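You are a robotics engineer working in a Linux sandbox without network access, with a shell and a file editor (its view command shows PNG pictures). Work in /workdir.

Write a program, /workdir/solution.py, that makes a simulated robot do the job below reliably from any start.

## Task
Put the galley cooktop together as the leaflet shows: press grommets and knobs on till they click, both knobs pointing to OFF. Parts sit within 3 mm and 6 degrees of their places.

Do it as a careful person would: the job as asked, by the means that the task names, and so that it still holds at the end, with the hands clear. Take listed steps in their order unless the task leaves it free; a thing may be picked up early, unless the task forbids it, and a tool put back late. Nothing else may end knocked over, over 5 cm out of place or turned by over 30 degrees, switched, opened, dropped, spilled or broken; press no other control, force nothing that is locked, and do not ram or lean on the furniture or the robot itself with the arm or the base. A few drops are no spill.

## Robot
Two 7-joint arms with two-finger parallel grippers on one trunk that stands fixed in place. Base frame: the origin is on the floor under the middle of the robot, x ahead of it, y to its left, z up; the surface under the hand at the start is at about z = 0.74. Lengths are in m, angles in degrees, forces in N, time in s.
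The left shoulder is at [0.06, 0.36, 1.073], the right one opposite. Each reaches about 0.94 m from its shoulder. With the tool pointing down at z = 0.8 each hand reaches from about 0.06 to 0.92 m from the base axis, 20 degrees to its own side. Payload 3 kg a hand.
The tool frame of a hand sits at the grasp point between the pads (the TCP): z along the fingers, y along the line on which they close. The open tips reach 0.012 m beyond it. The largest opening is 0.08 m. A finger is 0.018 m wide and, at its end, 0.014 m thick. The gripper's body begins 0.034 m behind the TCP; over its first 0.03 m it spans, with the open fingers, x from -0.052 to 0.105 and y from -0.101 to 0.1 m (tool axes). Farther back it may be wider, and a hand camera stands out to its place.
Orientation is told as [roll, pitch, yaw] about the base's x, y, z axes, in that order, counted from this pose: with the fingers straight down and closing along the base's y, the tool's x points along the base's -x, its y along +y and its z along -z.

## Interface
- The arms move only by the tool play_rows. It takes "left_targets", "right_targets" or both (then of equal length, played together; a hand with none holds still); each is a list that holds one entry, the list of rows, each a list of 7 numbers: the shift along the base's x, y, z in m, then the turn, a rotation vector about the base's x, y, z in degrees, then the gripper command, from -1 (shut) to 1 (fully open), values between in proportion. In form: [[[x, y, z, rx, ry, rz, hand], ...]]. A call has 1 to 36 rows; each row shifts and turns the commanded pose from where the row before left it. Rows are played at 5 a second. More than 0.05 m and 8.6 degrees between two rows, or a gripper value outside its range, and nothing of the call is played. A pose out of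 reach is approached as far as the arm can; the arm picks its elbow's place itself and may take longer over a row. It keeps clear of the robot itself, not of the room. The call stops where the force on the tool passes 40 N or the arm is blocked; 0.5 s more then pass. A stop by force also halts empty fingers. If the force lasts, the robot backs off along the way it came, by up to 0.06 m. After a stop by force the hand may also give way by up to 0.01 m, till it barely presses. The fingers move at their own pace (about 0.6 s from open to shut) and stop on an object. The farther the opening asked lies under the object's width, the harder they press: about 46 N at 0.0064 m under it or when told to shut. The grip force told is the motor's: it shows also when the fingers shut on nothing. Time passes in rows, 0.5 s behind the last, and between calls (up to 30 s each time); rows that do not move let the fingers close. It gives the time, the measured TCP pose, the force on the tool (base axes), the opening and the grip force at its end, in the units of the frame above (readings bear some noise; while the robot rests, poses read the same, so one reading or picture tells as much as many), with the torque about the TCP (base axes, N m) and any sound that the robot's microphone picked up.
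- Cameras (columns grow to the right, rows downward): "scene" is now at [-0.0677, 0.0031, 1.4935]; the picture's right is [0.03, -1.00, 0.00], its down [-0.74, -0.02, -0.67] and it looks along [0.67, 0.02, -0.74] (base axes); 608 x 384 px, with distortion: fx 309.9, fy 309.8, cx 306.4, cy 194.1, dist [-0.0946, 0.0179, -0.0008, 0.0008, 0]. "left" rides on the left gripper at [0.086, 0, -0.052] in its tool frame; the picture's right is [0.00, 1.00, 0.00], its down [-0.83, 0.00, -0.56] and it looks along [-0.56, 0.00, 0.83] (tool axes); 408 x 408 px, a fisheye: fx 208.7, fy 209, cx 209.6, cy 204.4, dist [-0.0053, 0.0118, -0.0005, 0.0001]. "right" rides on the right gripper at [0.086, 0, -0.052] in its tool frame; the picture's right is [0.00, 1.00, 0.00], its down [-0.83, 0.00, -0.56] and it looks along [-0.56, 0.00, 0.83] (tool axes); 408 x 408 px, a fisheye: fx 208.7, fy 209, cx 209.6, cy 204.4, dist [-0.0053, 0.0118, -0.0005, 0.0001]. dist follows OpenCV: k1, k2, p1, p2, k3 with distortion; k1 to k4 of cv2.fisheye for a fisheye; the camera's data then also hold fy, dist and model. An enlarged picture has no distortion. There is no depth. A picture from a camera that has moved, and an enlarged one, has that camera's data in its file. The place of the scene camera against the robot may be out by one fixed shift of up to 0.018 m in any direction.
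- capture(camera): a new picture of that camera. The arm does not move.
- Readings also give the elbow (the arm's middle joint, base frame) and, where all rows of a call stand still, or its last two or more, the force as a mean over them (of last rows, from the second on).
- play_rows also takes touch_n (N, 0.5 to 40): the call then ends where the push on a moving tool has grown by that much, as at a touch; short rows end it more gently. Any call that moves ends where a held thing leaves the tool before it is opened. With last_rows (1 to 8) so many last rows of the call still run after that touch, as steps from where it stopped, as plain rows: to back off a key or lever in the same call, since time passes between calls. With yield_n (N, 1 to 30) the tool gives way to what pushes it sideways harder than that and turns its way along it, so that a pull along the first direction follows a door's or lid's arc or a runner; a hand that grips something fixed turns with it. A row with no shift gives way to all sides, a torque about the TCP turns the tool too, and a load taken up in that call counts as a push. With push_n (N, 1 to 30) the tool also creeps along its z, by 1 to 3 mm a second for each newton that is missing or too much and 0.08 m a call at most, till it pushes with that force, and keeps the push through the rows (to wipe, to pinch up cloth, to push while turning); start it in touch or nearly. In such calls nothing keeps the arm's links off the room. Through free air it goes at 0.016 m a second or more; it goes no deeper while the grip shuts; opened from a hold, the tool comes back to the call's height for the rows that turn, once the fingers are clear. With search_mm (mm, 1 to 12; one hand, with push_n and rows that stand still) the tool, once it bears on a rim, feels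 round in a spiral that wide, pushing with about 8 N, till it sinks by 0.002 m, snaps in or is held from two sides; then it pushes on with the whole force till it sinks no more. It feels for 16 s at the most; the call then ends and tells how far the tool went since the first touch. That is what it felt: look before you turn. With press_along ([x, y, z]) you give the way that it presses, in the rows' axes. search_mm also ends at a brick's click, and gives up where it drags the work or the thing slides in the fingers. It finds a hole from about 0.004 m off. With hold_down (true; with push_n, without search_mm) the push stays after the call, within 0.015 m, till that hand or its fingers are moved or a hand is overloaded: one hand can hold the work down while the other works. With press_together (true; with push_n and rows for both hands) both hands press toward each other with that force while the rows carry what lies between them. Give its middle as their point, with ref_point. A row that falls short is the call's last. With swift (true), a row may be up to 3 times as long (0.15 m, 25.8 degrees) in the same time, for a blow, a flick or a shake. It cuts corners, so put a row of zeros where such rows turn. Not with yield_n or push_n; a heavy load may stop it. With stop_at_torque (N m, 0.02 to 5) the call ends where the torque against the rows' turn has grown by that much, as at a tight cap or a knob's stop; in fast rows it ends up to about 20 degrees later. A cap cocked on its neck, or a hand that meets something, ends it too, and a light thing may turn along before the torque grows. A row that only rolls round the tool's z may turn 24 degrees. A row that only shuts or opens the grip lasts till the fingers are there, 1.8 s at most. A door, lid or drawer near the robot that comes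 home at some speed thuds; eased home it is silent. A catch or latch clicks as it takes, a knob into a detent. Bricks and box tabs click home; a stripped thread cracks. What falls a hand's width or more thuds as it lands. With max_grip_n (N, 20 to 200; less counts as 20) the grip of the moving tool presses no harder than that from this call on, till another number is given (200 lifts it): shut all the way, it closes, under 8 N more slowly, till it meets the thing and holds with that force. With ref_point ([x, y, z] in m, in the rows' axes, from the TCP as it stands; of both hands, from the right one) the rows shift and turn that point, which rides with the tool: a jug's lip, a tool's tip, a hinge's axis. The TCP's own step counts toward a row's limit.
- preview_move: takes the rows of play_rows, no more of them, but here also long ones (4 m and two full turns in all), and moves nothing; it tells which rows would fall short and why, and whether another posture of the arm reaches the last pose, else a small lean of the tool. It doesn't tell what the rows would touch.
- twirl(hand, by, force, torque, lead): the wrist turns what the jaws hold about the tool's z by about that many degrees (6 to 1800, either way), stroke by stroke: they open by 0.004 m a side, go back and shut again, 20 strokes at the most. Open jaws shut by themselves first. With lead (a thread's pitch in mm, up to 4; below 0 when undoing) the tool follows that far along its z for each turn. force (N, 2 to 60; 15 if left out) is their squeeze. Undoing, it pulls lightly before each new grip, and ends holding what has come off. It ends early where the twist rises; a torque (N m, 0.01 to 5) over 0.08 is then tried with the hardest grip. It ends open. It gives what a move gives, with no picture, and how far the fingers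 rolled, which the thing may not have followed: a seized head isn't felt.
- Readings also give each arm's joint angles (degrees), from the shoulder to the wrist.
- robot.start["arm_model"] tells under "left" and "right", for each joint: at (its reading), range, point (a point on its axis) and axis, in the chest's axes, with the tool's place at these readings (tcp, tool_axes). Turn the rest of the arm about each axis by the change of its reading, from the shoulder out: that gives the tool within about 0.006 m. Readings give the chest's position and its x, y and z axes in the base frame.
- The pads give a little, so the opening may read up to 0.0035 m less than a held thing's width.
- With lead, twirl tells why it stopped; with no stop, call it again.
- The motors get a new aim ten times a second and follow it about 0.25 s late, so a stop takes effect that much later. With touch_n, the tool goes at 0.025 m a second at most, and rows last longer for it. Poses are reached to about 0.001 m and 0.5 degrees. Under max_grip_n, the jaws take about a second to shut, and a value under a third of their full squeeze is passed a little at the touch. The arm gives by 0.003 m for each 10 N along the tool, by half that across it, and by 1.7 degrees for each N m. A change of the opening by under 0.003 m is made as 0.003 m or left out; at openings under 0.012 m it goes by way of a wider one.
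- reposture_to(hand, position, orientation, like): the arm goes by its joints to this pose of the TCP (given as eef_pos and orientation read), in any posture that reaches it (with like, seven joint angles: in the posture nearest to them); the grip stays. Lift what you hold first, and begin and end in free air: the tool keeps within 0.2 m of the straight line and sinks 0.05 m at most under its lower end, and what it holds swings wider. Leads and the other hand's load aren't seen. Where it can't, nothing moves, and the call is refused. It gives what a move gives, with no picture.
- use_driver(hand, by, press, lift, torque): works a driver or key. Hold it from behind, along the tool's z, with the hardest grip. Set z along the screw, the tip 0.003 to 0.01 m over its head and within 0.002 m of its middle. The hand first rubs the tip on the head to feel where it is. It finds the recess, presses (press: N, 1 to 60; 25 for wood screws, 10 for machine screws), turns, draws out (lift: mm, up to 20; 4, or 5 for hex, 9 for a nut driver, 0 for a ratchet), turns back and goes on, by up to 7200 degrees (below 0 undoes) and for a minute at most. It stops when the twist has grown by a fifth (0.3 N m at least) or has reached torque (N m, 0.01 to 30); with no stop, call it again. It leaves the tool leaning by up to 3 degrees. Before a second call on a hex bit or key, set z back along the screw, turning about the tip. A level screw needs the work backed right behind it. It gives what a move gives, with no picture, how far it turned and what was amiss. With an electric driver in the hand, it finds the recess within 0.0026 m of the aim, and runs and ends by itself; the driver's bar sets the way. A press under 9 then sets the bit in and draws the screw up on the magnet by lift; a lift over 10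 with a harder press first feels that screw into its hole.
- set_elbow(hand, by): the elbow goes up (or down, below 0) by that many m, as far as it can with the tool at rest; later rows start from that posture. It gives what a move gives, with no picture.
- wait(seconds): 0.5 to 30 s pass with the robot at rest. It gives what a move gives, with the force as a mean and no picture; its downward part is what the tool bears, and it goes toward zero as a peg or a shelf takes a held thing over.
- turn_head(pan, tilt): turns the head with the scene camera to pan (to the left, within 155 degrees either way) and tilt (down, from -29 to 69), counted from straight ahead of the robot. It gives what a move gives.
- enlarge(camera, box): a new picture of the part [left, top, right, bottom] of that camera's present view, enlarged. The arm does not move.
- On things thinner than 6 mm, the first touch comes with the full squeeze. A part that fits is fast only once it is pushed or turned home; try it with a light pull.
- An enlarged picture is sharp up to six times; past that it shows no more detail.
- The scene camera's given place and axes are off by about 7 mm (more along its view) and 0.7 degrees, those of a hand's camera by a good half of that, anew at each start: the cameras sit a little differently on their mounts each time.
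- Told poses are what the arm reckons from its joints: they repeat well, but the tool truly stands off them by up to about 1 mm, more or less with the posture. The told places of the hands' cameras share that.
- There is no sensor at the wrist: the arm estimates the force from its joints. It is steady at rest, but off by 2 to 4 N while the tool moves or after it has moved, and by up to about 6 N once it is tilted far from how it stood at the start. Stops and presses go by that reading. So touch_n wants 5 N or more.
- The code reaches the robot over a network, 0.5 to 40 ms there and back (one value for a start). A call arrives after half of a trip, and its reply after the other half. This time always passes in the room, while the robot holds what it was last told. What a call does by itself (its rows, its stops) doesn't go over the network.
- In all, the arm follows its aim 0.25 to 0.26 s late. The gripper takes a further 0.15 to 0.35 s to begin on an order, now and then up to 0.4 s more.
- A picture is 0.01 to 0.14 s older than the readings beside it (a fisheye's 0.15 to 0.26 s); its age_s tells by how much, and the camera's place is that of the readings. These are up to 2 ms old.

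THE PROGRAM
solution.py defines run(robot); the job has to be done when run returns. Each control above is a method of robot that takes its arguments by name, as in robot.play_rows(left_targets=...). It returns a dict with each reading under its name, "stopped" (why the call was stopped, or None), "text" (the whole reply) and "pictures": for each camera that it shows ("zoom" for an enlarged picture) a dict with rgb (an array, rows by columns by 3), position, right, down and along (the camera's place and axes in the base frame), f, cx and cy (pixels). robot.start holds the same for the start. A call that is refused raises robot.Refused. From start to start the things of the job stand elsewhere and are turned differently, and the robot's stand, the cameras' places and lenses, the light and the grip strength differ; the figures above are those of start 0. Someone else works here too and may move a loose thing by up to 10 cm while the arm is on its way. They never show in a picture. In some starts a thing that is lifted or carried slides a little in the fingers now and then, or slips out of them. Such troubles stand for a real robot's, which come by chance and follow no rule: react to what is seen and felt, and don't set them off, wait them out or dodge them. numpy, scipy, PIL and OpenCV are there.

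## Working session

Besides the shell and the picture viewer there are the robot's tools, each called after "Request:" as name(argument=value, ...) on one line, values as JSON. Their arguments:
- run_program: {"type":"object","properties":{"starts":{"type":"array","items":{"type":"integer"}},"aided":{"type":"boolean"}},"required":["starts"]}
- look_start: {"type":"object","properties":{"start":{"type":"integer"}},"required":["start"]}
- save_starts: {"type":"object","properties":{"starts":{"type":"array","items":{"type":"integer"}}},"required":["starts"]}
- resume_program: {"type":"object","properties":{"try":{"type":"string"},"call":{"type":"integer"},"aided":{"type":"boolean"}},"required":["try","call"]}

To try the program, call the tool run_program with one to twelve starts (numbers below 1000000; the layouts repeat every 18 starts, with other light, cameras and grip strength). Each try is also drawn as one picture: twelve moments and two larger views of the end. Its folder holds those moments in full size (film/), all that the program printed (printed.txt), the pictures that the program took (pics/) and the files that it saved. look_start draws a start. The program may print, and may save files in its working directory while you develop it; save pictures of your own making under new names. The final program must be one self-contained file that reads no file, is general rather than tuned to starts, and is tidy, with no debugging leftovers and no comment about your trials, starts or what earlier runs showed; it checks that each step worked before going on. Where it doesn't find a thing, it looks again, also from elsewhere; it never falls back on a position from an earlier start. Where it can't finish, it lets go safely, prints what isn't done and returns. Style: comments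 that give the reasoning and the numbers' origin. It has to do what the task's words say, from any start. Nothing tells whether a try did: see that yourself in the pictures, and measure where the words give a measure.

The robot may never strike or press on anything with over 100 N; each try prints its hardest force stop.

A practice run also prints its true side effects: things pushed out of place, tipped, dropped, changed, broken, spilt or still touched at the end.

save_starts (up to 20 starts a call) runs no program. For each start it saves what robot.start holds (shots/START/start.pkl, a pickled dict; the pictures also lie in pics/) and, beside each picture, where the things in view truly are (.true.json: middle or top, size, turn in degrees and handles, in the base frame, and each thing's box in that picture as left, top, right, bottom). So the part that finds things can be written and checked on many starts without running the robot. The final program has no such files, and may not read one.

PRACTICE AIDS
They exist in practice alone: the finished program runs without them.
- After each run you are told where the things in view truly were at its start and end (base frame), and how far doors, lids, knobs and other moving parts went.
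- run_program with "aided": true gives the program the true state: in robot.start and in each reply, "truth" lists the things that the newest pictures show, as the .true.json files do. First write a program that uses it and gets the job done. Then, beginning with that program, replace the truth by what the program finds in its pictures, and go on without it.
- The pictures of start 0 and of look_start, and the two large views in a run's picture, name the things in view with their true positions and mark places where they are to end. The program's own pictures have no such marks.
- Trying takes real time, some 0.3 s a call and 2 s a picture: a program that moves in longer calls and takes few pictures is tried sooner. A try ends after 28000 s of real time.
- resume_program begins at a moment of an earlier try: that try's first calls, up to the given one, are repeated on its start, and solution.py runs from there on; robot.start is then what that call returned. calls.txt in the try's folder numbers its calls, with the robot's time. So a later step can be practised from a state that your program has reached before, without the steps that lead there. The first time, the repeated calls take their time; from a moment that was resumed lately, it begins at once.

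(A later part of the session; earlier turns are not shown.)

```bash
cd /workdir; cat src/e_bench.py src/f_arm.py
```

```text
# ---------------------------------------------------------------------------
# What stands where
# ---------------------------------------------------------------------------

SURE = 0.6                                  # no wrong sighting scores this well; see judge()


class Part:
    """One part as last seen, with the score and merit that judge() gave the sighting."""

    def __init__(self, kind, T, score=0.0, merit=0.0):
        self.kind, self.T, self.score, self.merit = kind, T, score, merit
        self.seat = None                    # the number of its kind's seat, once it is checked there
        self.fast = False                   # whether it has clicked home

    @property
    def middle(self):
        return carry(self.T, self.kind.shape.middle)

    def overlaps(self, other):
        """Whether the two are so close that they must be one and the same thing."""
        sizes = [part.kind.shape.radius for part in (self, other)]
        # Depth is the least sure, so two sightings of a small part may lie 15 mm apart.
        return self.kind.solid == other.kind.solid \
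            and np.linalg.norm(self.middle - other.middle) < max(0.45 * sum(sizes), 0.015)


class Bench:
    """The cooktop with its board, the leaflet and the parts, in the base frame."""

    def __init__(self):
        self.cooktop = self.leaflet = None
        self.parts = []

    def screens(self, without=None):
        return [(part.kind.shape, part.T) for part in self.parts if part is not without]

    def open_seats(self, kind):
        taken = [part.seat for part in self.parts if part.kind is kind]
        return [number for number in range(len(kind.seats)) if number not in taken]

    def missing(self, least_score=-np.inf):
        """The kinds of which a part hasn't been found, or not as surely as that."""
        found = [part.kind for part in self.parts if part.score > least_score or part.seat is not None]
        return [kind for kind in KINDS if found.count(kind) < len(kind.seats)]

    def take_in(self, sighting):
        """Add what was seen. Of two sightings at one spot, or too many of a kind, the best count."""
        loose = [part for part in self.parts if part.seat is None] + [sighting]
        self.parts = [part for part in self.parts if part.seat is not None]
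        for part in sorted(loose, key=lambda part: -part.merit):
            if part.kind in self.missing() and not any(part.overlaps(other) for other in self.parts):
                self.parts.append(part)

    def shift(self, change):
        """Correct all poses alike."""
        self.cooktop = change @ self.cooktop
        self.leaflet = None if self.leaflet is None else change @ self.leaflet
        for part in self.parts:
            part.T = change @ part.T


class Terrain:
    """The height of all that the hand must keep off, in 1 mm cells of the cooktop's frame."""

    CORNER, CELLS = np.array([-500, -850]), (1100, 1700)

    def __init__(self, bench, parts):
        self.frame = inverse(bench.cooktop)
        # Beyond the area that is searched lie other things; they are taken to be 6 cm high.
        self.ground = np.full(self.CELLS, TABLE + 60, np.float32)
        for x0, x1, y0, y1, top in ((-500, 600, -640, 640, TABLE), BOARD, RACK, PLATE):
            (i0, j0), (i1, j1) = [(x0, y0), (x1, y1)] - self.CORNER
            self.ground[i0:i1, j0:j1] = top
        self.ground *= MM
        # What a part may rest on: edges are known to 2 mm, and a grommet may stand in the rack.
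        self.highest, self.lowest = (grow(self.ground, np.ones((5, 5), np.uint8)) for grow in (cv2.dilate, cv2.erode))
        for hole in RACK_HOLES:
            cv2.circle(self.lowest, (hole - self.CORNER)[::-1], 11, BOARD[-1] * MM, -1)
        heights = self.ground.copy()
        things = [carry(bench.cooktop, COOKTOP.skin), *(carry(part.T, part.kind.shape.skin) for part in parts)]
        if bench.leaflet is not None:
            x, y = grid(np.arange(0, 200, 3), span(210, 3)).T
            things.append(carry(bench.leaflet, np.column_stack([x, y, np.minimum(8 + 1.8 * x, 270)]) * MM))
        points = carry(self.frame, np.vstack(things))
        np.maximum.at(heights, self.cells(points[:, 0], points[:, 1]), points[:, 2])
        # Widened by the berth that the fingers keep (2 mm), and the rest of the hand (9 mm).
        self.tight = cv2.dilate(heights, np.ones((5, 5), np.uint8))
        self.wide = cv2.dilate(heights, np.ones((19, 19), np.uint8))

    def cells(self, x, y):
        return tuple(np.clip((v / MM - corner).astype(np.int32), 0, count - 1)
                     for v, corner, count in zip((x, y), self.CORNER, self.CELLS))

    def gaps(self, poses, points, heights):
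        """For each pose, how far the lowest of the points riding on it stays over the heights."""
        local = (self.frame @ poses).astype(np.float32)
        points = np.column_stack([points, np.ones(len(points))]).astype(np.float32).T
        gaps = np.zeros(len(poses))
        for first in range(0, len(poses), 500):
            x, y, z = (local[first:first + 500, axis] @ points for axis in range(3))
            gaps[first:first + 500] = (z - heights[self.cells(x, y)]).min(1)
        return gaps

    def floor_under(self, point):
        """The base-frame height of the table, board, rack or plate under the point."""
        x, y, _ = carry(self.frame, point[None]).T
        return self.ground[self.cells(x, y)][0] - self.frame[2, 3]


# ---------------------------------------------------------------------------
# Finding things in pictures
# ---------------------------------------------------------------------------

def search_widely(shape, T, view, reach, degrees):
    """A level thing's pose, from a guess that may be off by reach (m) and by so many degrees."""
    for step, turns in ((0.008, span(degrees, 2.5)), (0.002, span(1.5, 0.75))):
        shifts = grid(span(reach, step), span(reach, step), [0])
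        _, T = max((sweep(shape, T @ yawed(turn * DEG), view, shifts, step / 2) for turn in turns),
                   key=lambda result: result[0])
        reach = step
    return T


def likeness(view, colour):
    """0 to 1 for each pixel: how well it has the colour. The ratios hold under all colour casts."""
    if colour not in view.maps:
        r, g, b = np.moveaxis(cv2.GaussianBlur(view.rgb, (0, 0), 1) + 6, -1, 0)
        if colour == "red":
            score = np.minimum((r / np.maximum(g, b) - 1.3) / 0.5, (2.1 - g / b) / 0.4)
        elif colour == "gold":
            score = np.minimum((g / b - 1.65) / 0.6, (1.9 - r / g) / 0.3)
        else:
            # Darker than what surrounds it, and grey: that leaves out shadows on the tan board.
            light = r + g + b
            around = cv2.morphologyEx(cv2.resize(light, None, fx=1 / 8, fy=1 / 8), cv2.MORPH_CLOSE,
                                      np.ones((31, 31), np.uint8))
            around = np.minimum(cv2.resize(around, light.shape[::-1]), np.percentile(light, 65))
            score = np.minimum((0.85 - light / around) / 0.4, (1.9 - r / b) / 0.5)
        view.maps[colour] = np.clip(score, 0, 1)
    return view.maps[colour]


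def colour_match(kind, T, view, shifts=np.zeros((1, 3))):
    """For each shift of T, up to 1 by how well the part's colour shows; 0 if it is out of sight."""
    to_camera = inverse(view.camera)
    seen = carry(to_camera @ T, kind.marked)
    facing = ~kind.shape.hides(kind.marked, inverse(to_camera @ T)[:3, 3])
    shown = facing & view.shows(seen)
    if shown.sum() < max(0.3 * facing.sum(), 1):
        return np.zeros(len(shifts))
    pixels = view.pixels(seen[shown][:, None] + shifts @ to_camera[:3, :3].T).astype(np.float32)
    colour = cv2.remap(likeness(view, kind.colour), pixels, None, cv2.INTER_LINEAR)
    if kind.colour == "dark":
        # Glossy black that mirrors a lamp looks lighter than the shaded board, but never golden.
        colour = np.maximum(colour, 0.29 * (1 - cv2.remap(likeness(view, "gold"), pixels, None, cv2.INTER_LINEAR)))
    return 0.3 + 0.7 * np.minimum(colour / 0.35, 1).mean(0)


def judge(kind, T, view):
    """How well the view bears out a part at T.

    The score is over 0 for a likely sighting and over 1 for a certain one. The merit, the length
    (m) of edge beyond what a likely sighting needs, decides between rival explanations.
    """
    found, total = borne_out(kind.shape, T, [view])
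    likely, certain = kind.clarity
    merit = found * colour_match(kind, T, view)[0] - likely * total
    return (merit / total / (certain - likely), merit) if total else (-np.inf, -np.inf)


def recognise(kind, view, pixel, floor, reach, guess=None):
    """The best pose for a part that stands on the floor (a height) within reach (m) of a pixel.

    Returns (score, merit, pose), as judge() rates it.
    """
    detail = 1 / view.scale_at(view.point_at(pixel, floor))
    step = max(reach / 12, 1.5 * detail)
    shifts = grid(span(reach, step), span(reach, step), [0])
    tilt = 15 if kind.round or kind.clicks else 4
    spread = [6, 6, 6, tilt, tilt, 15]
    reaches = np.maximum(np.array([2, 1.5, 1.5, 1, 1, 0.6]) * max(step / MM, 1.2), 0.8)
    best = (-np.inf, -np.inf, None)
    for stances in kind.stances if guess is None else [[guess], *kind.stances]:
        tries = []
        for stance in stances:
            T = pose(-stance[:3, :3] @ kind.shape.middle - stance[:3, 3]) @ stance
            T = pose(view.point_at(pixel, floor - carry(T, kind.shape.skin)[:, 2].min())) @ T
            tries.append(sweep(kind.shape, T, view, shifts, step / 2, colour_match(kind, T, view, shifts)))
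        for _, T in sorted(tries, key=lambda result: -result[0])[:4]:
            T = fit(kind.shape, T, [view], spread, reaches)
            best = max(best, (*judge(kind, T, view), T), key=lambda result: result[1])
        if best[0] > 1:
            break
    return best


def squared_up(kind, T):
    """T with a round part's y axis level: the line across which a leaning part is best pinched."""
    if not kind.round:
        return T
    x, y, z = T[:3, 2]
    tilt, bearing = np.arctan2(np.hypot(x, y), z), np.arctan2(y, x)
    if np.hypot(x, y) < np.sin(5 * DEG):
        tilt, bearing = (0 if z > 0 else np.pi), 0
    return pose(carry(T, kind.shape.middle), (0, 0, bearing)) @ pose(turn=(0, tilt, 0)) @ pose(-kind.shape.middle)


def grounded(kind, T, view, terrain):
    """T slid along the line of sight till the part rests: from afar its size tells little of depth."""
    ray = T[:3, 3] - view.camera[:3, 3]
    slides = span(0.03, 0.001)              # as shares of the distance, which its size gives to 1 %
    poses = np.array([nudged(T, ray * slide) for slide in slides])
    afloat, sunk = (terrain.gaps(poses, kind.shape.skin, heights) for heights in (terrain.highest, terrain.lowest))
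    # A part may rest on another one; then no slide brings it down, and it stays as it was seen.
    misfit = np.minimum(((np.maximum(afloat, 0) + np.minimum(sunk, 0)) / 0.001) ** 2, 6)
    return poses[np.argmin(misfit + (slides / 0.012) ** 2)]


def silhouette(view, points, border):
    """A mask of the convex outline round the points, with a border in pixels."""
    mask = np.zeros(view.size[::-1], np.uint8)
    hull = cv2.convexHull(np.clip(view.project(points), -5000, 5000).astype(np.int32))
    cv2.fillConvexPoly(mask, hull, 1)
    cv2.polylines(mask, [hull], True, 1, 2 * int(border) + 1)
    return mask > 0


def spot_parts(view, bench, terrain, least_likeness):
    """Add the view's parts to the bench: each patch of a part's colour is tried as each such kind."""
    cooktop, table = bench.cooktop, bench.cooktop[2, 3] + TABLE * MM
    per_mm = view.scale_at(view.point_at(view.size / 2, table)) * MM
    # The area searched: the board, and as far round it as things may lie or be moved.
    pixels = np.dstack(np.meshgrid(*map(np.arange, view.size)))
    x, y, _ = np.moveaxis(carry(terrain.frame, view.point_at(pixels, table)), -1, 0)
    unexplained = (x > -0.185) & (x < 0.3) & (abs(y) < 0.62)
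    # Dark, but no parts: the gap under the plate's front edge, and the leaflet's print.
    unexplained &= ~silhouette(view, carry(cooktop, grid((-0.125, -0.105), (-0.17, 0.17), (-0.045, 0))), 0)
    if bench.leaflet is not None:
        unexplained &= ~silhouette(view, carry(bench.leaflet, LEAFLET.points), 4 * per_mm)
    for part in bench.parts:
        if part.score > SURE and part.seat is None:
            unexplained &= ~cover(view, part, 3 * per_mm)

    # Colour, whether solid or of wire, and the least patch (mm2): the knob's stripe has 35.
    for colour, solid, least in (("red", True, 14), ("gold", True, 300), ("dark", True, 250), ("dark", False, 600)):
        kinds = [kind for kind in KINDS if kind.colour == colour and kind.solid == solid]
        mask = (likeness(view, colour) > least_likeness) & unexplained
        # A dropped part may lie on a seated one, so these hide only their own colour. A bare
        # burner is round and grey, like a disc.
        for part in bench.parts:
            if part.seat is not None and part.kind.colour == colour:
                mask &= ~cover(view, part, 3 * per_mm)
        for crown in STEPS[1] if colour == "dark" else ():
            if bench.open_seats(crown):
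                mask &= ~silhouette(view, carry(cooktop @ crown.seats[0], ring(0, 0, 0.005, crown.width / 2)),
                                    6 * per_mm)
        if colour != "red" and solid:
            disc = cv2.getStructuringElement(cv2.MORPH_ELLIPSE, (int(8 * per_mm) | 1,) * 2)
            mask = cv2.morphologyEx(mask.astype(np.uint8), cv2.MORPH_OPEN, disc) > 0
        for _ in range(20):
            labels, count = ndimage.label(mask & unexplained)
            areas = np.bincount(labels.ravel())[1:] / per_mm ** 2
            if not count or areas.max() < least or not set(kinds) & set(bench.missing(SURE)):
                break
            patch = labels == areas.argmax() + 1
            mask &= ~patch
            middle = pixels[patch].mean(0)
            # A part that the picture's edge cuts is whole in the next picture; wire spreads wide.
            if min(*middle, *(view.size - middle)) < 22 * per_mm \
                    or not solid and min(cv2.minAreaRect(pixels[patch].astype(np.float32))[1]) < 30 * per_mm:
                continue
            part = explain_patch(kinds, view, middle, bench, terrain)
            if part is not None:
                bench.take_in(part)
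                covered = cover(view, part, 3 * per_mm)
                unexplained &= ~covered
                if covered[patch].mean() > 0.1:
                    mask |= patch           # what is left of it may be a neighbour


def cover(view, part, border):
    """A mask of the pixels that a part takes up, with a border in pixels."""
    points = carry(part.T, part.kind.shape.skin)
    if part.kind.solid:
        return silhouette(view, points, border)
    mask = np.zeros(view.size[::-1], np.uint8)
    for pixel in np.clip(view.project(points), -5000, 5000).astype(int):
        cv2.circle(mask, pixel, int(border) + 1, 1, -1)
    return mask > 0


def explain_patch(kinds, view, pixel, bench, terrain):
    """The part that best explains a patch of colour, if any does."""
    plate = bench.cooktop[2, 3]
    floor = plate
    if terrain.floor_under(view.point_at(pixel, plate + 0.005)) < plate - 0.001:
        floor = plate + (BOARD[-1] - 3) * MM
    best = None
    for kind in kinds:
        score, merit, T = recognise(kind, view, pixel, floor, min(0.9 * kind.shape.radius, 0.07))
        if merit > (0 if best is None else best.merit):
            T = grounded(kind, T, view, terrain)
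            if terrain.gaps(T[None], kind.shape.skin, terrain.lowest)[0] > -0.012:
                best = Part(kind, squared_up(kind, T), score, merit)
    return best
# ---------------------------------------------------------------------------
# The hands and arms
# ---------------------------------------------------------------------------

class Trouble(Exception):
    """A step didn't work out; the job may still be saved by another attempt."""


def paired(boxes, opening):
    """One finger's boxes (mm, y from its pad's face) for both fingers at this opening (m)."""
    boxes = np.array(boxes, float) + [0, opening / MM / 2, 0]
    return [*boxes, *np.sort(boxes * [1, -1, 1], axis=1)]


# The hand in the tool's frame, in mm: from the robot's description, and as one camera sees the other.
FINGERTIP = [((-9, 0, -6), (9, 14.5, 12))]
FINGER_ROOT = [((-10.5, 6, -20), (10.5, 21, -6)), ((-10.5, 0, -34), (10.5, 27, -20))]
PALM = ((-22, -101, -100), (22, 101, -34))
BULK = Shape(15, lathes=[(0, 0, [(-210, 46), (-146, 46), (-145, 85), (-110, 85)], None)],
             boxes=[PALM, ((-53, -18, -82), (-28, 18, -45)),
                    ((80, -18, -64), (99, 18, -43)), ((72, -18, -86), (115, 18, -62))]).skin
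CAMERA_IN_TOOL = np.array([0.086, 0, -0.052])
TIPS = 0.012                                # the fingertips' reach beyond the TCP
# The edges of a pad's black block that show in its hand's camera.
PAD_EDGES = [[(8.15, 3, 10.3), (8.15, 12, 10.3)], [(8.7, 9.55, 8), (8.7, 9.55, -4)],
             [(-8.9, 2.5, -5.4), (-8.9, 8, -5.4)], [(-8, -0.2, -5.5), (-3, -0.2, -5.5)]]


def fingers(opening):
    """Points on the fingers at this opening (m)."""
    return np.vstack([Shape(step, boxes=paired(boxes, opening)).skin
                      for step, boxes in ((5, FINGERTIP), (11, FINGER_ROOT))])


def hand_screen(opening):
    """What of the hand blocks its camera's view, a millimetre larger so that its edges are left out."""
    boxes = np.array([PALM, *paired(FINGERTIP + FINGER_ROOT, opening)]) + [[-1], [1]]
    return Shape(40, boxes=boxes)


def pad_edges(opening):
    lines = np.array(PAD_EDGES) + [0, opening / MM / 2, 0]
    return Shape(0.7, lines=[*lines, *(lines * [1, -1, 1])])


def box_around(lens, seen):
    """The box, in a camera's raw picture, round points given in that camera's frame."""
    sideways = np.linalg.norm(seen[:, :2], axis=1, keepdims=True) + 1e-9
    if "fish" in lens["model"]:
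        # Farther out the palm fills the picture, and an enlargement would be stretched thin.
        radius = np.minimum(np.arctan2(sideways, seen[:, 2:]), 42 * DEG)
    else:
        radius = np.minimum(sideways / np.maximum(seen[:, 2:], 1e-3), 1.5)
        radius = radius * (1 + lens["dist"][0] * radius ** 2 + lens["dist"][1] * radius ** 4)
    pixels = [lens["cx"], lens["cy"]] + lens["f"] * radius * seen[:, :2] / sideways
    size = np.array(lens["rgb"].shape[1::-1])
    low = np.clip(pixels.min(0), 0, size - 30)
    return [float(v) for v in (*low, *np.clip(pixels.max(0), low + 30, size))]


class Arm:
    """One arm. Every move is reckoned from the measured pose, so errors don't add up."""

    ROW_SHIFT, ROW_TURN = 0.045, 8.2 * DEG  # a little under what one row may do

    def __init__(self, robot, side):
        self.robot, self.side = robot, side
        self.sign = 1 if side == "left" else -1
        self.shoulder = np.array([0.06, 0.36 * self.sign, 1.073])
        # Out to its side it is clear of the work, of the other arm and of the head's view.
        self.parking = pose((0.36, 0.72 * self.sign, 1.1)) @ TOOL_DOWN
        self.read(robot.start)
        self.opening = min(self.width, 0.08)
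        self.lens = robot.start["pictures"][side]
        self.camera_in_tool = inverse(self.tool) @ camera_pose(self.lens)
        self.mount = None                   # known once the camera is calibrated
        self.load = self.hold = None        # the part in the hand, and its pose in the tool's frame
        self.snaps = 0
        self.shunned = []                   # poses that this arm has failed to reach

    def read(self, reply):
        self.tool = pose(reply[f"{self.side}_eef_pos"]) @ TOOL_DOWN
        turn = Rotation.from_euler("xyz", reply[f"{self.side}_orientation"], degrees=True)
        self.tool[:3, :3] = turn.as_matrix() @ self.tool[:3, :3]
        self.width = reply[f"{self.side}_gripper_width"]
        self.grip = reply[f"{self.side}_grasp_force"]
        self.joints = np.array(reply[f"{self.side}_joint angles"]) * DEG

    # -- moving

    def rows(self, poses, start):
        grip = self.opening / 0.04 - 1
        return [[*map(float, B[:3, 3] - A[:3, 3]), *map(float, turn_between(A, B) / DEG), float(grip)]
                for A, B in zip([start, *poses], poses)]

    def play(self, poses, **options):
        """Play one row to each pose. Returns why the robot stopped, if it did."""
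        rows = self.rows(poses, self.tool)
        for first in range(0, len(rows), 36):
            reply = self.robot.play_rows(**{f"{self.side}_targets": [rows[first:first + 36]]}, **options)
            self.read(reply)
            self.snaps += any(sound in str(reply.get("heard", "")) for sound in ("snap", "click"))
            if reply["stopped"]:
                return reply["stopped"]
        return None

    def line(self, start, goal, step=ROW_SHIFT):
        """Poses on the straight way to the goal, a row apart."""
        shift, turn = goal[:3, 3] - start[:3, 3], turn_between(start, goal)
        count = int(max(np.linalg.norm(shift) / step, np.linalg.norm(turn) / self.ROW_TURN)) + 1
        return [nudged(start, shift * k / count, turn * k / count) for k in range(1, count + 1)]

    def go(self, goal, step=0.02):
        """Straight to the goal; the last row is for the arm to settle."""
        return self.play([*self.line(self.tool, goal, step), goal])

    def feel(self, goal, force=7):
        """Slowly toward the goal, until the tool touches something. Returns the distance left."""
        self.play(self.line(self.tool, goal, 0.004), touch_n=force)
        return np.linalg.norm(goal[:3, 3] - self.tool[:3, 3])

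    def stay(self, rows, **options):
        return self.play([self.tool] * rows, **options)

    def open_to(self, opening):
        self.opening = np.clip(opening, 0, 0.08)
        self.stay(2)

    def is_at(self, goal):
        return np.linalg.norm(goal[:3, 3] - self.tool[:3, 3]) < 0.004 \
            and np.linalg.norm(turn_between(self.tool, goal)) < 2.5 * DEG

    def is_parked(self):
        return np.linalg.norm(self.tool[:3, 3] - self.parking[:3, 3]) < 0.05

    def would_reach(self, poses):
        """Ask the robot whether it could pass through these poses."""
        reply = self.robot.preview_move(**{f"{self.side}_targets": [self.rows(poses, self.tool)]})
        return not any("fall short" in key for key in reply)

    # -- what the arm can reach

    def posture(self, tools):
        """Wrist, elbow and the last three joints' angles for these poses, the elbow kept on top.

        The lengths are those of the robot's arm model: 0.327 and 0.393 m from the shoulder to
        the elbow and on to the wrist, whose axis lies 12 degrees steeper than that last line;
        from there 0.088 m across and 0.207 m along the tool to the TCP.
        """
        x, z = tools[:, :3, 0], tools[:, :3, 2]
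        flange = tools[:, :3, 3] - 0.207 * z - self.shoulder
        across = unit(flange * [1, 1, 0])
        for _ in range(4):
            wrist = flange - 0.088 * across
            out = unit(wrist * [1, 1, 0])
            reach = np.linalg.norm(wrist, axis=1)
            cosine = (0.327 ** 2 + reach ** 2 - 0.393 ** 2) / (2 * 0.327 * reach)
            rise = (np.arcsin(wrist[:, 2] / reach) + np.arccos(np.clip(cosine, -1, 1)))[:, None]
            elbow = 0.327 * (np.cos(rise) * out + np.sin(rise) * UP)
            slope = np.arctan2(wrist[:, 2] - elbow[:, 2], np.sum((wrist - elbow) * out, axis=1)) - 12 * DEG
            forearm = np.cos(slope)[:, None] * out + np.sin(slope)[:, None] * UP
            level = np.cross(UP, out)
            hinge = unit(np.cross(forearm, z))
            hinge *= np.where(np.sum(hinge * level, axis=1) < 0, -1, 1)[:, None]
            across = np.cross(z, hinge)
        twist = angle_between(hinge, level)
        bend = np.arctan2(np.sum(forearm * across, axis=1), np.sum(forearm * z, axis=1))
        roll = self.sign * np.arctan2(np.sum(np.cross(x, across) * -z, axis=1), -np.sum(x * across, axis=1))
        return wrist + self.shoulder, elbow + self.shoulder, twist, bend, wrapped(roll + 45 * DEG) - 45 * DEG

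    def strain(self, tools):
        """A cost for each pose that grows toward the arm's limits, and is endless beyond them."""
        wrist, _, twist, bend, roll = self.posture(tools)
        reach = np.linalg.norm(wrist - self.shoulder, axis=1)
        tilt = angle_between(-tools[:, :3, 2], UP)
        # Each term is 0 while all is easy and 1 at the limit. The wrist gets 0.21 to 0.715 m from
        # the shoulder; joint 6 bends down to -33 degrees, joint 7 turns 164 either way from -45.
        terms = np.maximum([(reach - 0.62) / 0.085, (0.32 - reach) / 0.095, (twist / DEG - 40) / 55,
                            (15 - bend / DEG) / 43, (abs(roll / DEG + 45) - 115) / 40,
                            (tilt / DEG - 35) / 30], 0)
        cost = 3 * np.sum(terms ** 2, axis=0) + (tilt / (30 * DEG)) ** 2 + 0.15 * abs(roll + 20 * DEG)
        cost[terms.max(0) > 1] = np.inf
        for T in self.shunned:
            near = np.linalg.norm(tools[:, :3, 3] - T[:3, 3], axis=1) < 0.06
            cost[near & (np.sum(tools[:, :3, :3] * T[:3, :3], axis=(1, 2)) > 1 + 2 * np.cos(20 * DEG))] = np.inf
        return cost

    def swing(self, start, goal, count):
        """Poses from start to goal on an arc round the shoulder, joint 7 turning the way that is open."""
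        ends = []
        for T, roll in zip((start, goal), self.posture(np.array([start, goal]))[-1]):
            x, y, z = T[:3, 3] - self.shoulder
            lean = lean_of(-T[:3, 2])
            level = pose(turn=-lean) @ T @ TOOL_DOWN
            bearing = np.arctan2(y, x)
            expected = bearing + self.sign * roll
            yaw = expected + wrapped(np.arctan2(level[1, 0], level[0, 0]) - expected)
            ends.append([np.hypot(x, y), bearing, z, yaw, *lean])
        return np.array([pose(self.shoulder + (r * np.cos(bearing), r * np.sin(bearing), z), lean)
                         @ yawed(yaw) @ TOOL_DOWN for r, bearing, z, yaw, *lean in np.linspace(*ends, count)])

    def in_rows(self, way):
        """A finely stepped way, thinned out to poses that lie a row apart."""
        poses, last = [], way[0]
        for here, ahead in zip(way[1:], [*way[2:], None]):
            if ahead is None or len(self.line(last, ahead)) > 1:
                poses += self.line(last, here)
                last = here
        return poses

    # -- looking

    def view(self, point, radius, screens=()):
        """An enlarged picture of a ball round the point."""
        seen = carry(inverse(self.tool @ self.camera_in_tool), point)
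        sides = unit(np.cross(seen, np.eye(3)[:2]))
        box = box_around(self.lens, seen + radius * np.vstack([sides, -sides]))
        return self.enlarge(box, screens)

    def wide_view(self, screens=()):
        """The middle of the fisheye's picture, 30 degrees either way, down to the fingers."""
        reach = self.lens["f"] * 30 * DEG
        middle = np.array([self.lens["cx"], self.lens["cy"]])
        return self.enlarge([float(v) for v in (*(middle - reach), *(middle + reach))], screens)

    def enlarge(self, box, screens):
        picture = self.robot.enlarge(camera=self.side, box=box)["pictures"]["zoom"]
        mount = np.eye(4) if self.mount is None else self.mount
        return View(picture, mount, [(hand_screen(self.width), self.tool), *screens])
```

```bash
cd /workdir; cat src/g_plan.py
```

```text
# ---------------------------------------------------------------------------
# Planning: which hand holds a part how, and where it takes it
# ---------------------------------------------------------------------------

STANDOFF = 0.03                             # the hand looks from this far before it takes a part
BERTH = 0.005                               # the open pads' distance from the part
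HOVER = 0.014                               # a carried part waits this far over its place's entry


def approach(tool):
    """The way out of a grasp: as nearly up as the open fingers can slide along the part."""
    closing = tool[..., :3, 1]
    return unit(UP - closing[..., 2:] * closing)


def pose_costs(arm, tools, terrain, tips):
    """What speaks against each pose of the tool; endless if it is out of reach or touches anything.

    tips are the points on the fingers.
    """
    costs = np.full(len(tools), np.inf)
    alive = np.flatnonzero((tools[:, 2, 2] < -np.cos(65 * DEG)) & (abs(tools[:, 2, 1]) < np.sin(32 * DEG)))
    if len(alive):
        costs[alive] = arm.strain(tools[alive]) + 8 * tools[alive, 2, 1] ** 2
    # Changing hands takes time, and a hand that is already there had best stay turned as it is.
    costs += 0.8 * arm.is_parked()
    there = np.linalg.norm(tools[:, :3, 3] - arm.tool[:3, 3], axis=1) < 0.05
    costs[there] += 2 * np.linalg.norm(tools[there, :3, :3] - arm.tool[:3, :3], axis=(1, 2)) - 1
    # Points, the heights they keep over, the least gap and the gap that is ample.
    for points, heights, least, ample in ((tips, terrain.tight, 0.0004, 0.002), (BULK, terrain.wide, 0.003, 0.012)):
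        alive = np.flatnonzero(np.isfinite(costs))
        gaps = terrain.gaps(tools[alive], points, heights)
        costs[alive] += np.where(gaps < least, np.inf, 1.5 * np.maximum((ample - gaps) / (ample - least), 0))
    alive = np.flatnonzero(np.isfinite(costs))
    if len(alive):
        # The wrist is a ball of 65 mm; its lowest point and a ring round it stand for it.
        wrists = np.tile(np.eye(4), (len(alive), 1, 1))
        wrists[:, :3, 3] = arm.posture(tools[alive])[0]
        ball = np.vstack([ring(0, 0, -0.04, 0.055)[::6], (0, 0, -0.068)])
        costs[alive[terrain.gaps(wrists, ball, terrain.wide) < 0.012]] = np.inf
    return costs


def finger_sweep(kind):
    """Points on the fingers from holding this kind to standing open round it."""
    return np.vstack([fingers(kind.width), fingers(kind.width + 2 * BERTH)])


def grasps(arm, part, terrain):
    """For each of the kind's handles the best pose to take the part by it, and its cost."""
    kind = part.kind
    tools = products(part.T @ kind.turns, kind.handles)
    costs = pose_costs(arm, tools, terrain, finger_sweep(kind))
    alive = np.flatnonzero(np.isfinite(costs))
    before = tools[alive].copy()
    before[:, :3, 3] += approach(before) * 0.012
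    costs[alive[terrain.gaps(before, finger_sweep(kind), terrain.tight) < 0.0004]] = np.inf
    # The camera should have a clear view of the part from where the hand waits.
    before[:, :3, 3] += approach(before) * (STANDOFF - 0.012)
    sight = np.linspace(CAMERA_IN_TOOL, (0, 0, 0.005 + STANDOFF), 25)[:-3]
    costs[alive] += 2.0 * (terrain.gaps(before, sight, terrain.tight) < 0)
    costs = costs.reshape(len(kind.turns), -1) + kind.handle_costs
    best = costs.argmin(0), np.arange(len(kind.handles))
    return tools.reshape(len(kind.turns), -1, 4, 4)[best], costs[best]


class Goal:
    """A place for a part: a seat, or a spot to rest it on. All of poses will do for it."""

    def __init__(self, poses, cost=0.0, seat=None):
        self.poses, self.cost, self.seat = poses, cost, seat


def seat_goals(bench, kind):
    return [Goal(bench.cooktop @ kind.seats[number] @ kind.turns, seat=number) for number in bench.open_seats(kind)]


def rest_goals(bench, kind, terrain, stances, near):
    """Flat, free spots of the plate and the board, for the part in these stances; nearest first."""
    stances = [pose((*-carry(T, kind.shape.middle)[:2], 0.0005 - carry(T, kind.shape.skin)[:, 2].min())) @ T
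               for T in stances]
    radius = np.linalg.norm(carry(stances[-1], kind.shape.skin)[:, :2], axis=1).max() + 0.012
    patch = np.vstack([ring(0, 0, 0, r)[::3] for r in np.linspace(0, radius, int(radius / 0.004) + 1)])
    spots = []
    for x, y in grid(span(0.15, 0.03), span(0.42, 0.03)):
        cells = terrain.cells(x + patch[:, 0], y + patch[:, 1])
        floor = terrain.ground[cells].min()
        if terrain.tight[cells].max() < floor + 0.001 \
                and np.linalg.norm(np.array(HOLES) * MM - (x, y), axis=1).min() > radius + 0.006:
            spots.append(bench.cooktop @ pose((x, y, floor)))
    spots.sort(key=lambda spot: np.linalg.norm((spot[:3, 3] - near)[:2]))
    poses = products(turns_about_z(12), stances)
    return [Goal(spot @ poses, 3 * np.linalg.norm((spot[:3, 3] - near)[:2])) for spot in spots]


def placings(arm, kind, handles, goal, terrain):
    """For each handle the best of the goal's poses for the part, and its cost."""
    tools = products(goal.poses, handles)
    costs = pose_costs(arm, tools, terrain, finger_sweep(kind)) + goal.cost
    if goal.seat is not None:
        # A camera that is tipped down toward the plate can't tell where a seat is.
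        costs += 30 * np.minimum(tools[:, 2, 0], 0) ** 2
    costs = costs.reshape(len(goal.poses), -1)
    return goal.poses[costs.argmin(0)], costs.min(0)


class Plan:
    """The arm takes the part with its tool at grasp and brings the part to target, a pose of the goal."""

    def __init__(self, cost, arm, grasp, handle, goal, target):
        self.cost, self.arm, self.grasp, self.handle = cost, arm, grasp, handle
        self.goal, self.target = goal, target


def plans_to(goals, arms, part, terrain):
    """The best plan for each goal and arm that has one, best first."""
    kind, plans = part.kind, []
    for arm in arms:
        tools, costs = grasps(arm, part, terrain)
        usable = np.argsort(costs)[:min(np.isfinite(costs).sum(), 600)]
        for goal in goals if len(usable) else ():
            targets, more = placings(arm, kind, kind.handles[usable], goal, terrain)
            k = np.argmin(costs[usable] + more)
            if np.isfinite(more[k]):
                plans.append(Plan(costs[usable[k]] + more[k], arm, tools[usable[k]], kind.handles[usable[k]],
                                  goal, targets[k]))
    return sorted(plans, key=lambda plan: plan.cost)


def plan_for(part, arms, bench, terrain, may_shift=True):
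    """The next move that brings this part nearer to a seat, or None.

    Where no hand can take it there at once, it is rested on the way. A hand that leans one way
    as it takes a grommet and the other way as it sets it down turns it by a quarter; so one on
    its head is laid down, and one on its side stood up. Failing that it is only shifted: into
    the open, or to where the other hand reaches it.
    """
    kind = part.kind
    plans = plans_to(seat_goals(bench, kind), arms, part, terrain)
    if plans:
        return plans[0]
    quarters = round(angle_between(part.T[:3, 2], UP) / (90 * DEG))
    for stances in RESTING[max(quarters - 1, 0):quarters + may_shift]:
        rests = rest_goals(bench, kind, terrain, stances, carry(bench.cooktop, (-0.06, 0, 0)))
        for first in range(0, min(len(rests), 80), 20):
            for plan in plans_to(rests[first:first + 20], arms, part, terrain)[:3]:
                if plan_for(Part(kind, plan.target), arms, bench, terrain, may_shift=False):
                    return plan
    return None


def place_for_load(arm, wanted, bench, terrain):
    """A goal and its pose for the part in the hand as it is now held: the wanted goal, or a rest."""
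    kind = arm.load.kind

    def goals():
        if wanted is not None:
            yield wanted
        for stances in RESTING:
            yield from rest_goals(bench, kind, terrain, stances, arm.tool[:3, 3])

    for goal in goals():
        # The fingertips may come down first by 2 mm; the part drops that far into its place.
        lifted = Goal(raised(goal.poses, 0.002), goal.cost, goal.seat)
        targets, costs = placings(arm, kind, [inverse(arm.hold)], lifted, terrain)
        if np.isfinite(costs[0]):
            return goal, raised(targets[0], -0.002)
    raise Trouble(f"there is no place for the {kind.name} as it is held")


def cheapest(arms, tools, terrain, opening, extra=0.0):
    """The arm and the one of these poses that suit best, or None."""
    costs = np.array([pose_costs(arm, tools, terrain, fingers(opening)) + extra for arm in arms])
    arm, tool = np.unravel_index(costs.argmin(), costs.shape)
    return (arms[arm], tools[tool]) if np.isfinite(costs.min()) else None


def vantage(arms, point, distance, terrain):
    """An arm and a pose from which its camera looks steeply down on the point, or None."""
    leans = [pitched(lean) @ TOOL_DOWN for lean in (34, 17, 0, -17)]
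    cameras = products(turns_about_z(24), leans) @ arms[0].camera_in_tool
    cameras[:, :3, 3] = point - distance * cameras[:, :3, 2]
    sight = np.outer(np.linspace(0, distance - 0.04, 40), UP)
    extra = 8 * angle_between(cameras[:, :3, 2], -UP) + 10 * (terrain.gaps(cameras, sight, terrain.wide) < 0)
    return cheapest(arms, cameras @ inverse(arms[0].camera_in_tool), terrain, 0.08, extra)


def route(arm, goal, terrain):
    """Poses that take the tool to the goal just over all that is on the way.

    The hand keeps low, so that a part that slips doesn't fall far.
    """
    way = arm.swing(arm.tool, goal, 80)
    if terrain is None:
        return arm.in_rows(way)
    run = np.r_[0, np.cumsum(np.linalg.norm(np.diff(way[:, :2, 3], axis=0), axis=1)
                             + 0.1 * np.linalg.norm(np.diff(way[:, :3, 1], axis=0), axis=1))]
    load = [] if arm.load is None else [carry(arm.hold, arm.load.kind.shape.skin)]
    points = np.vstack([BULK, fingers(arm.width), fingers(arm.opening), *load])
    # A short hop needs no more berth than the poses at its ends have. A longer way stays over the
    # plate's level, and so over any loose part, even one that was moved since it was seen.
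    heights, berth = (terrain.tight, 0.003) if run[-1] < 0.02 else (np.maximum(terrain.wide, 0), 0.012)
    needed = way[:, 2, 3] + berth - terrain.gaps(way, points, heights)
    # The arm rounds corners off, so it rises early and sinks late, on a slope of 1.
    distance = abs(run[:, None] - run)
    way[:, 2, 3] = np.maximum(way[:, 2, 3], np.max(needed - np.maximum(distance - 0.025, 0), axis=1))
    up = [*arm.line(arm.tool, way[0]), way[0]] if way[0, 2, 3] > arm.tool[2, 3] + 0.002 else []
    down = [way[-1], *arm.line(way[-1], goal, 0.025)] if way[-1, 2, 3] > goal[2, 3] + 0.0005 else []
    return [*up, *arm.in_rows(way), *down]
```

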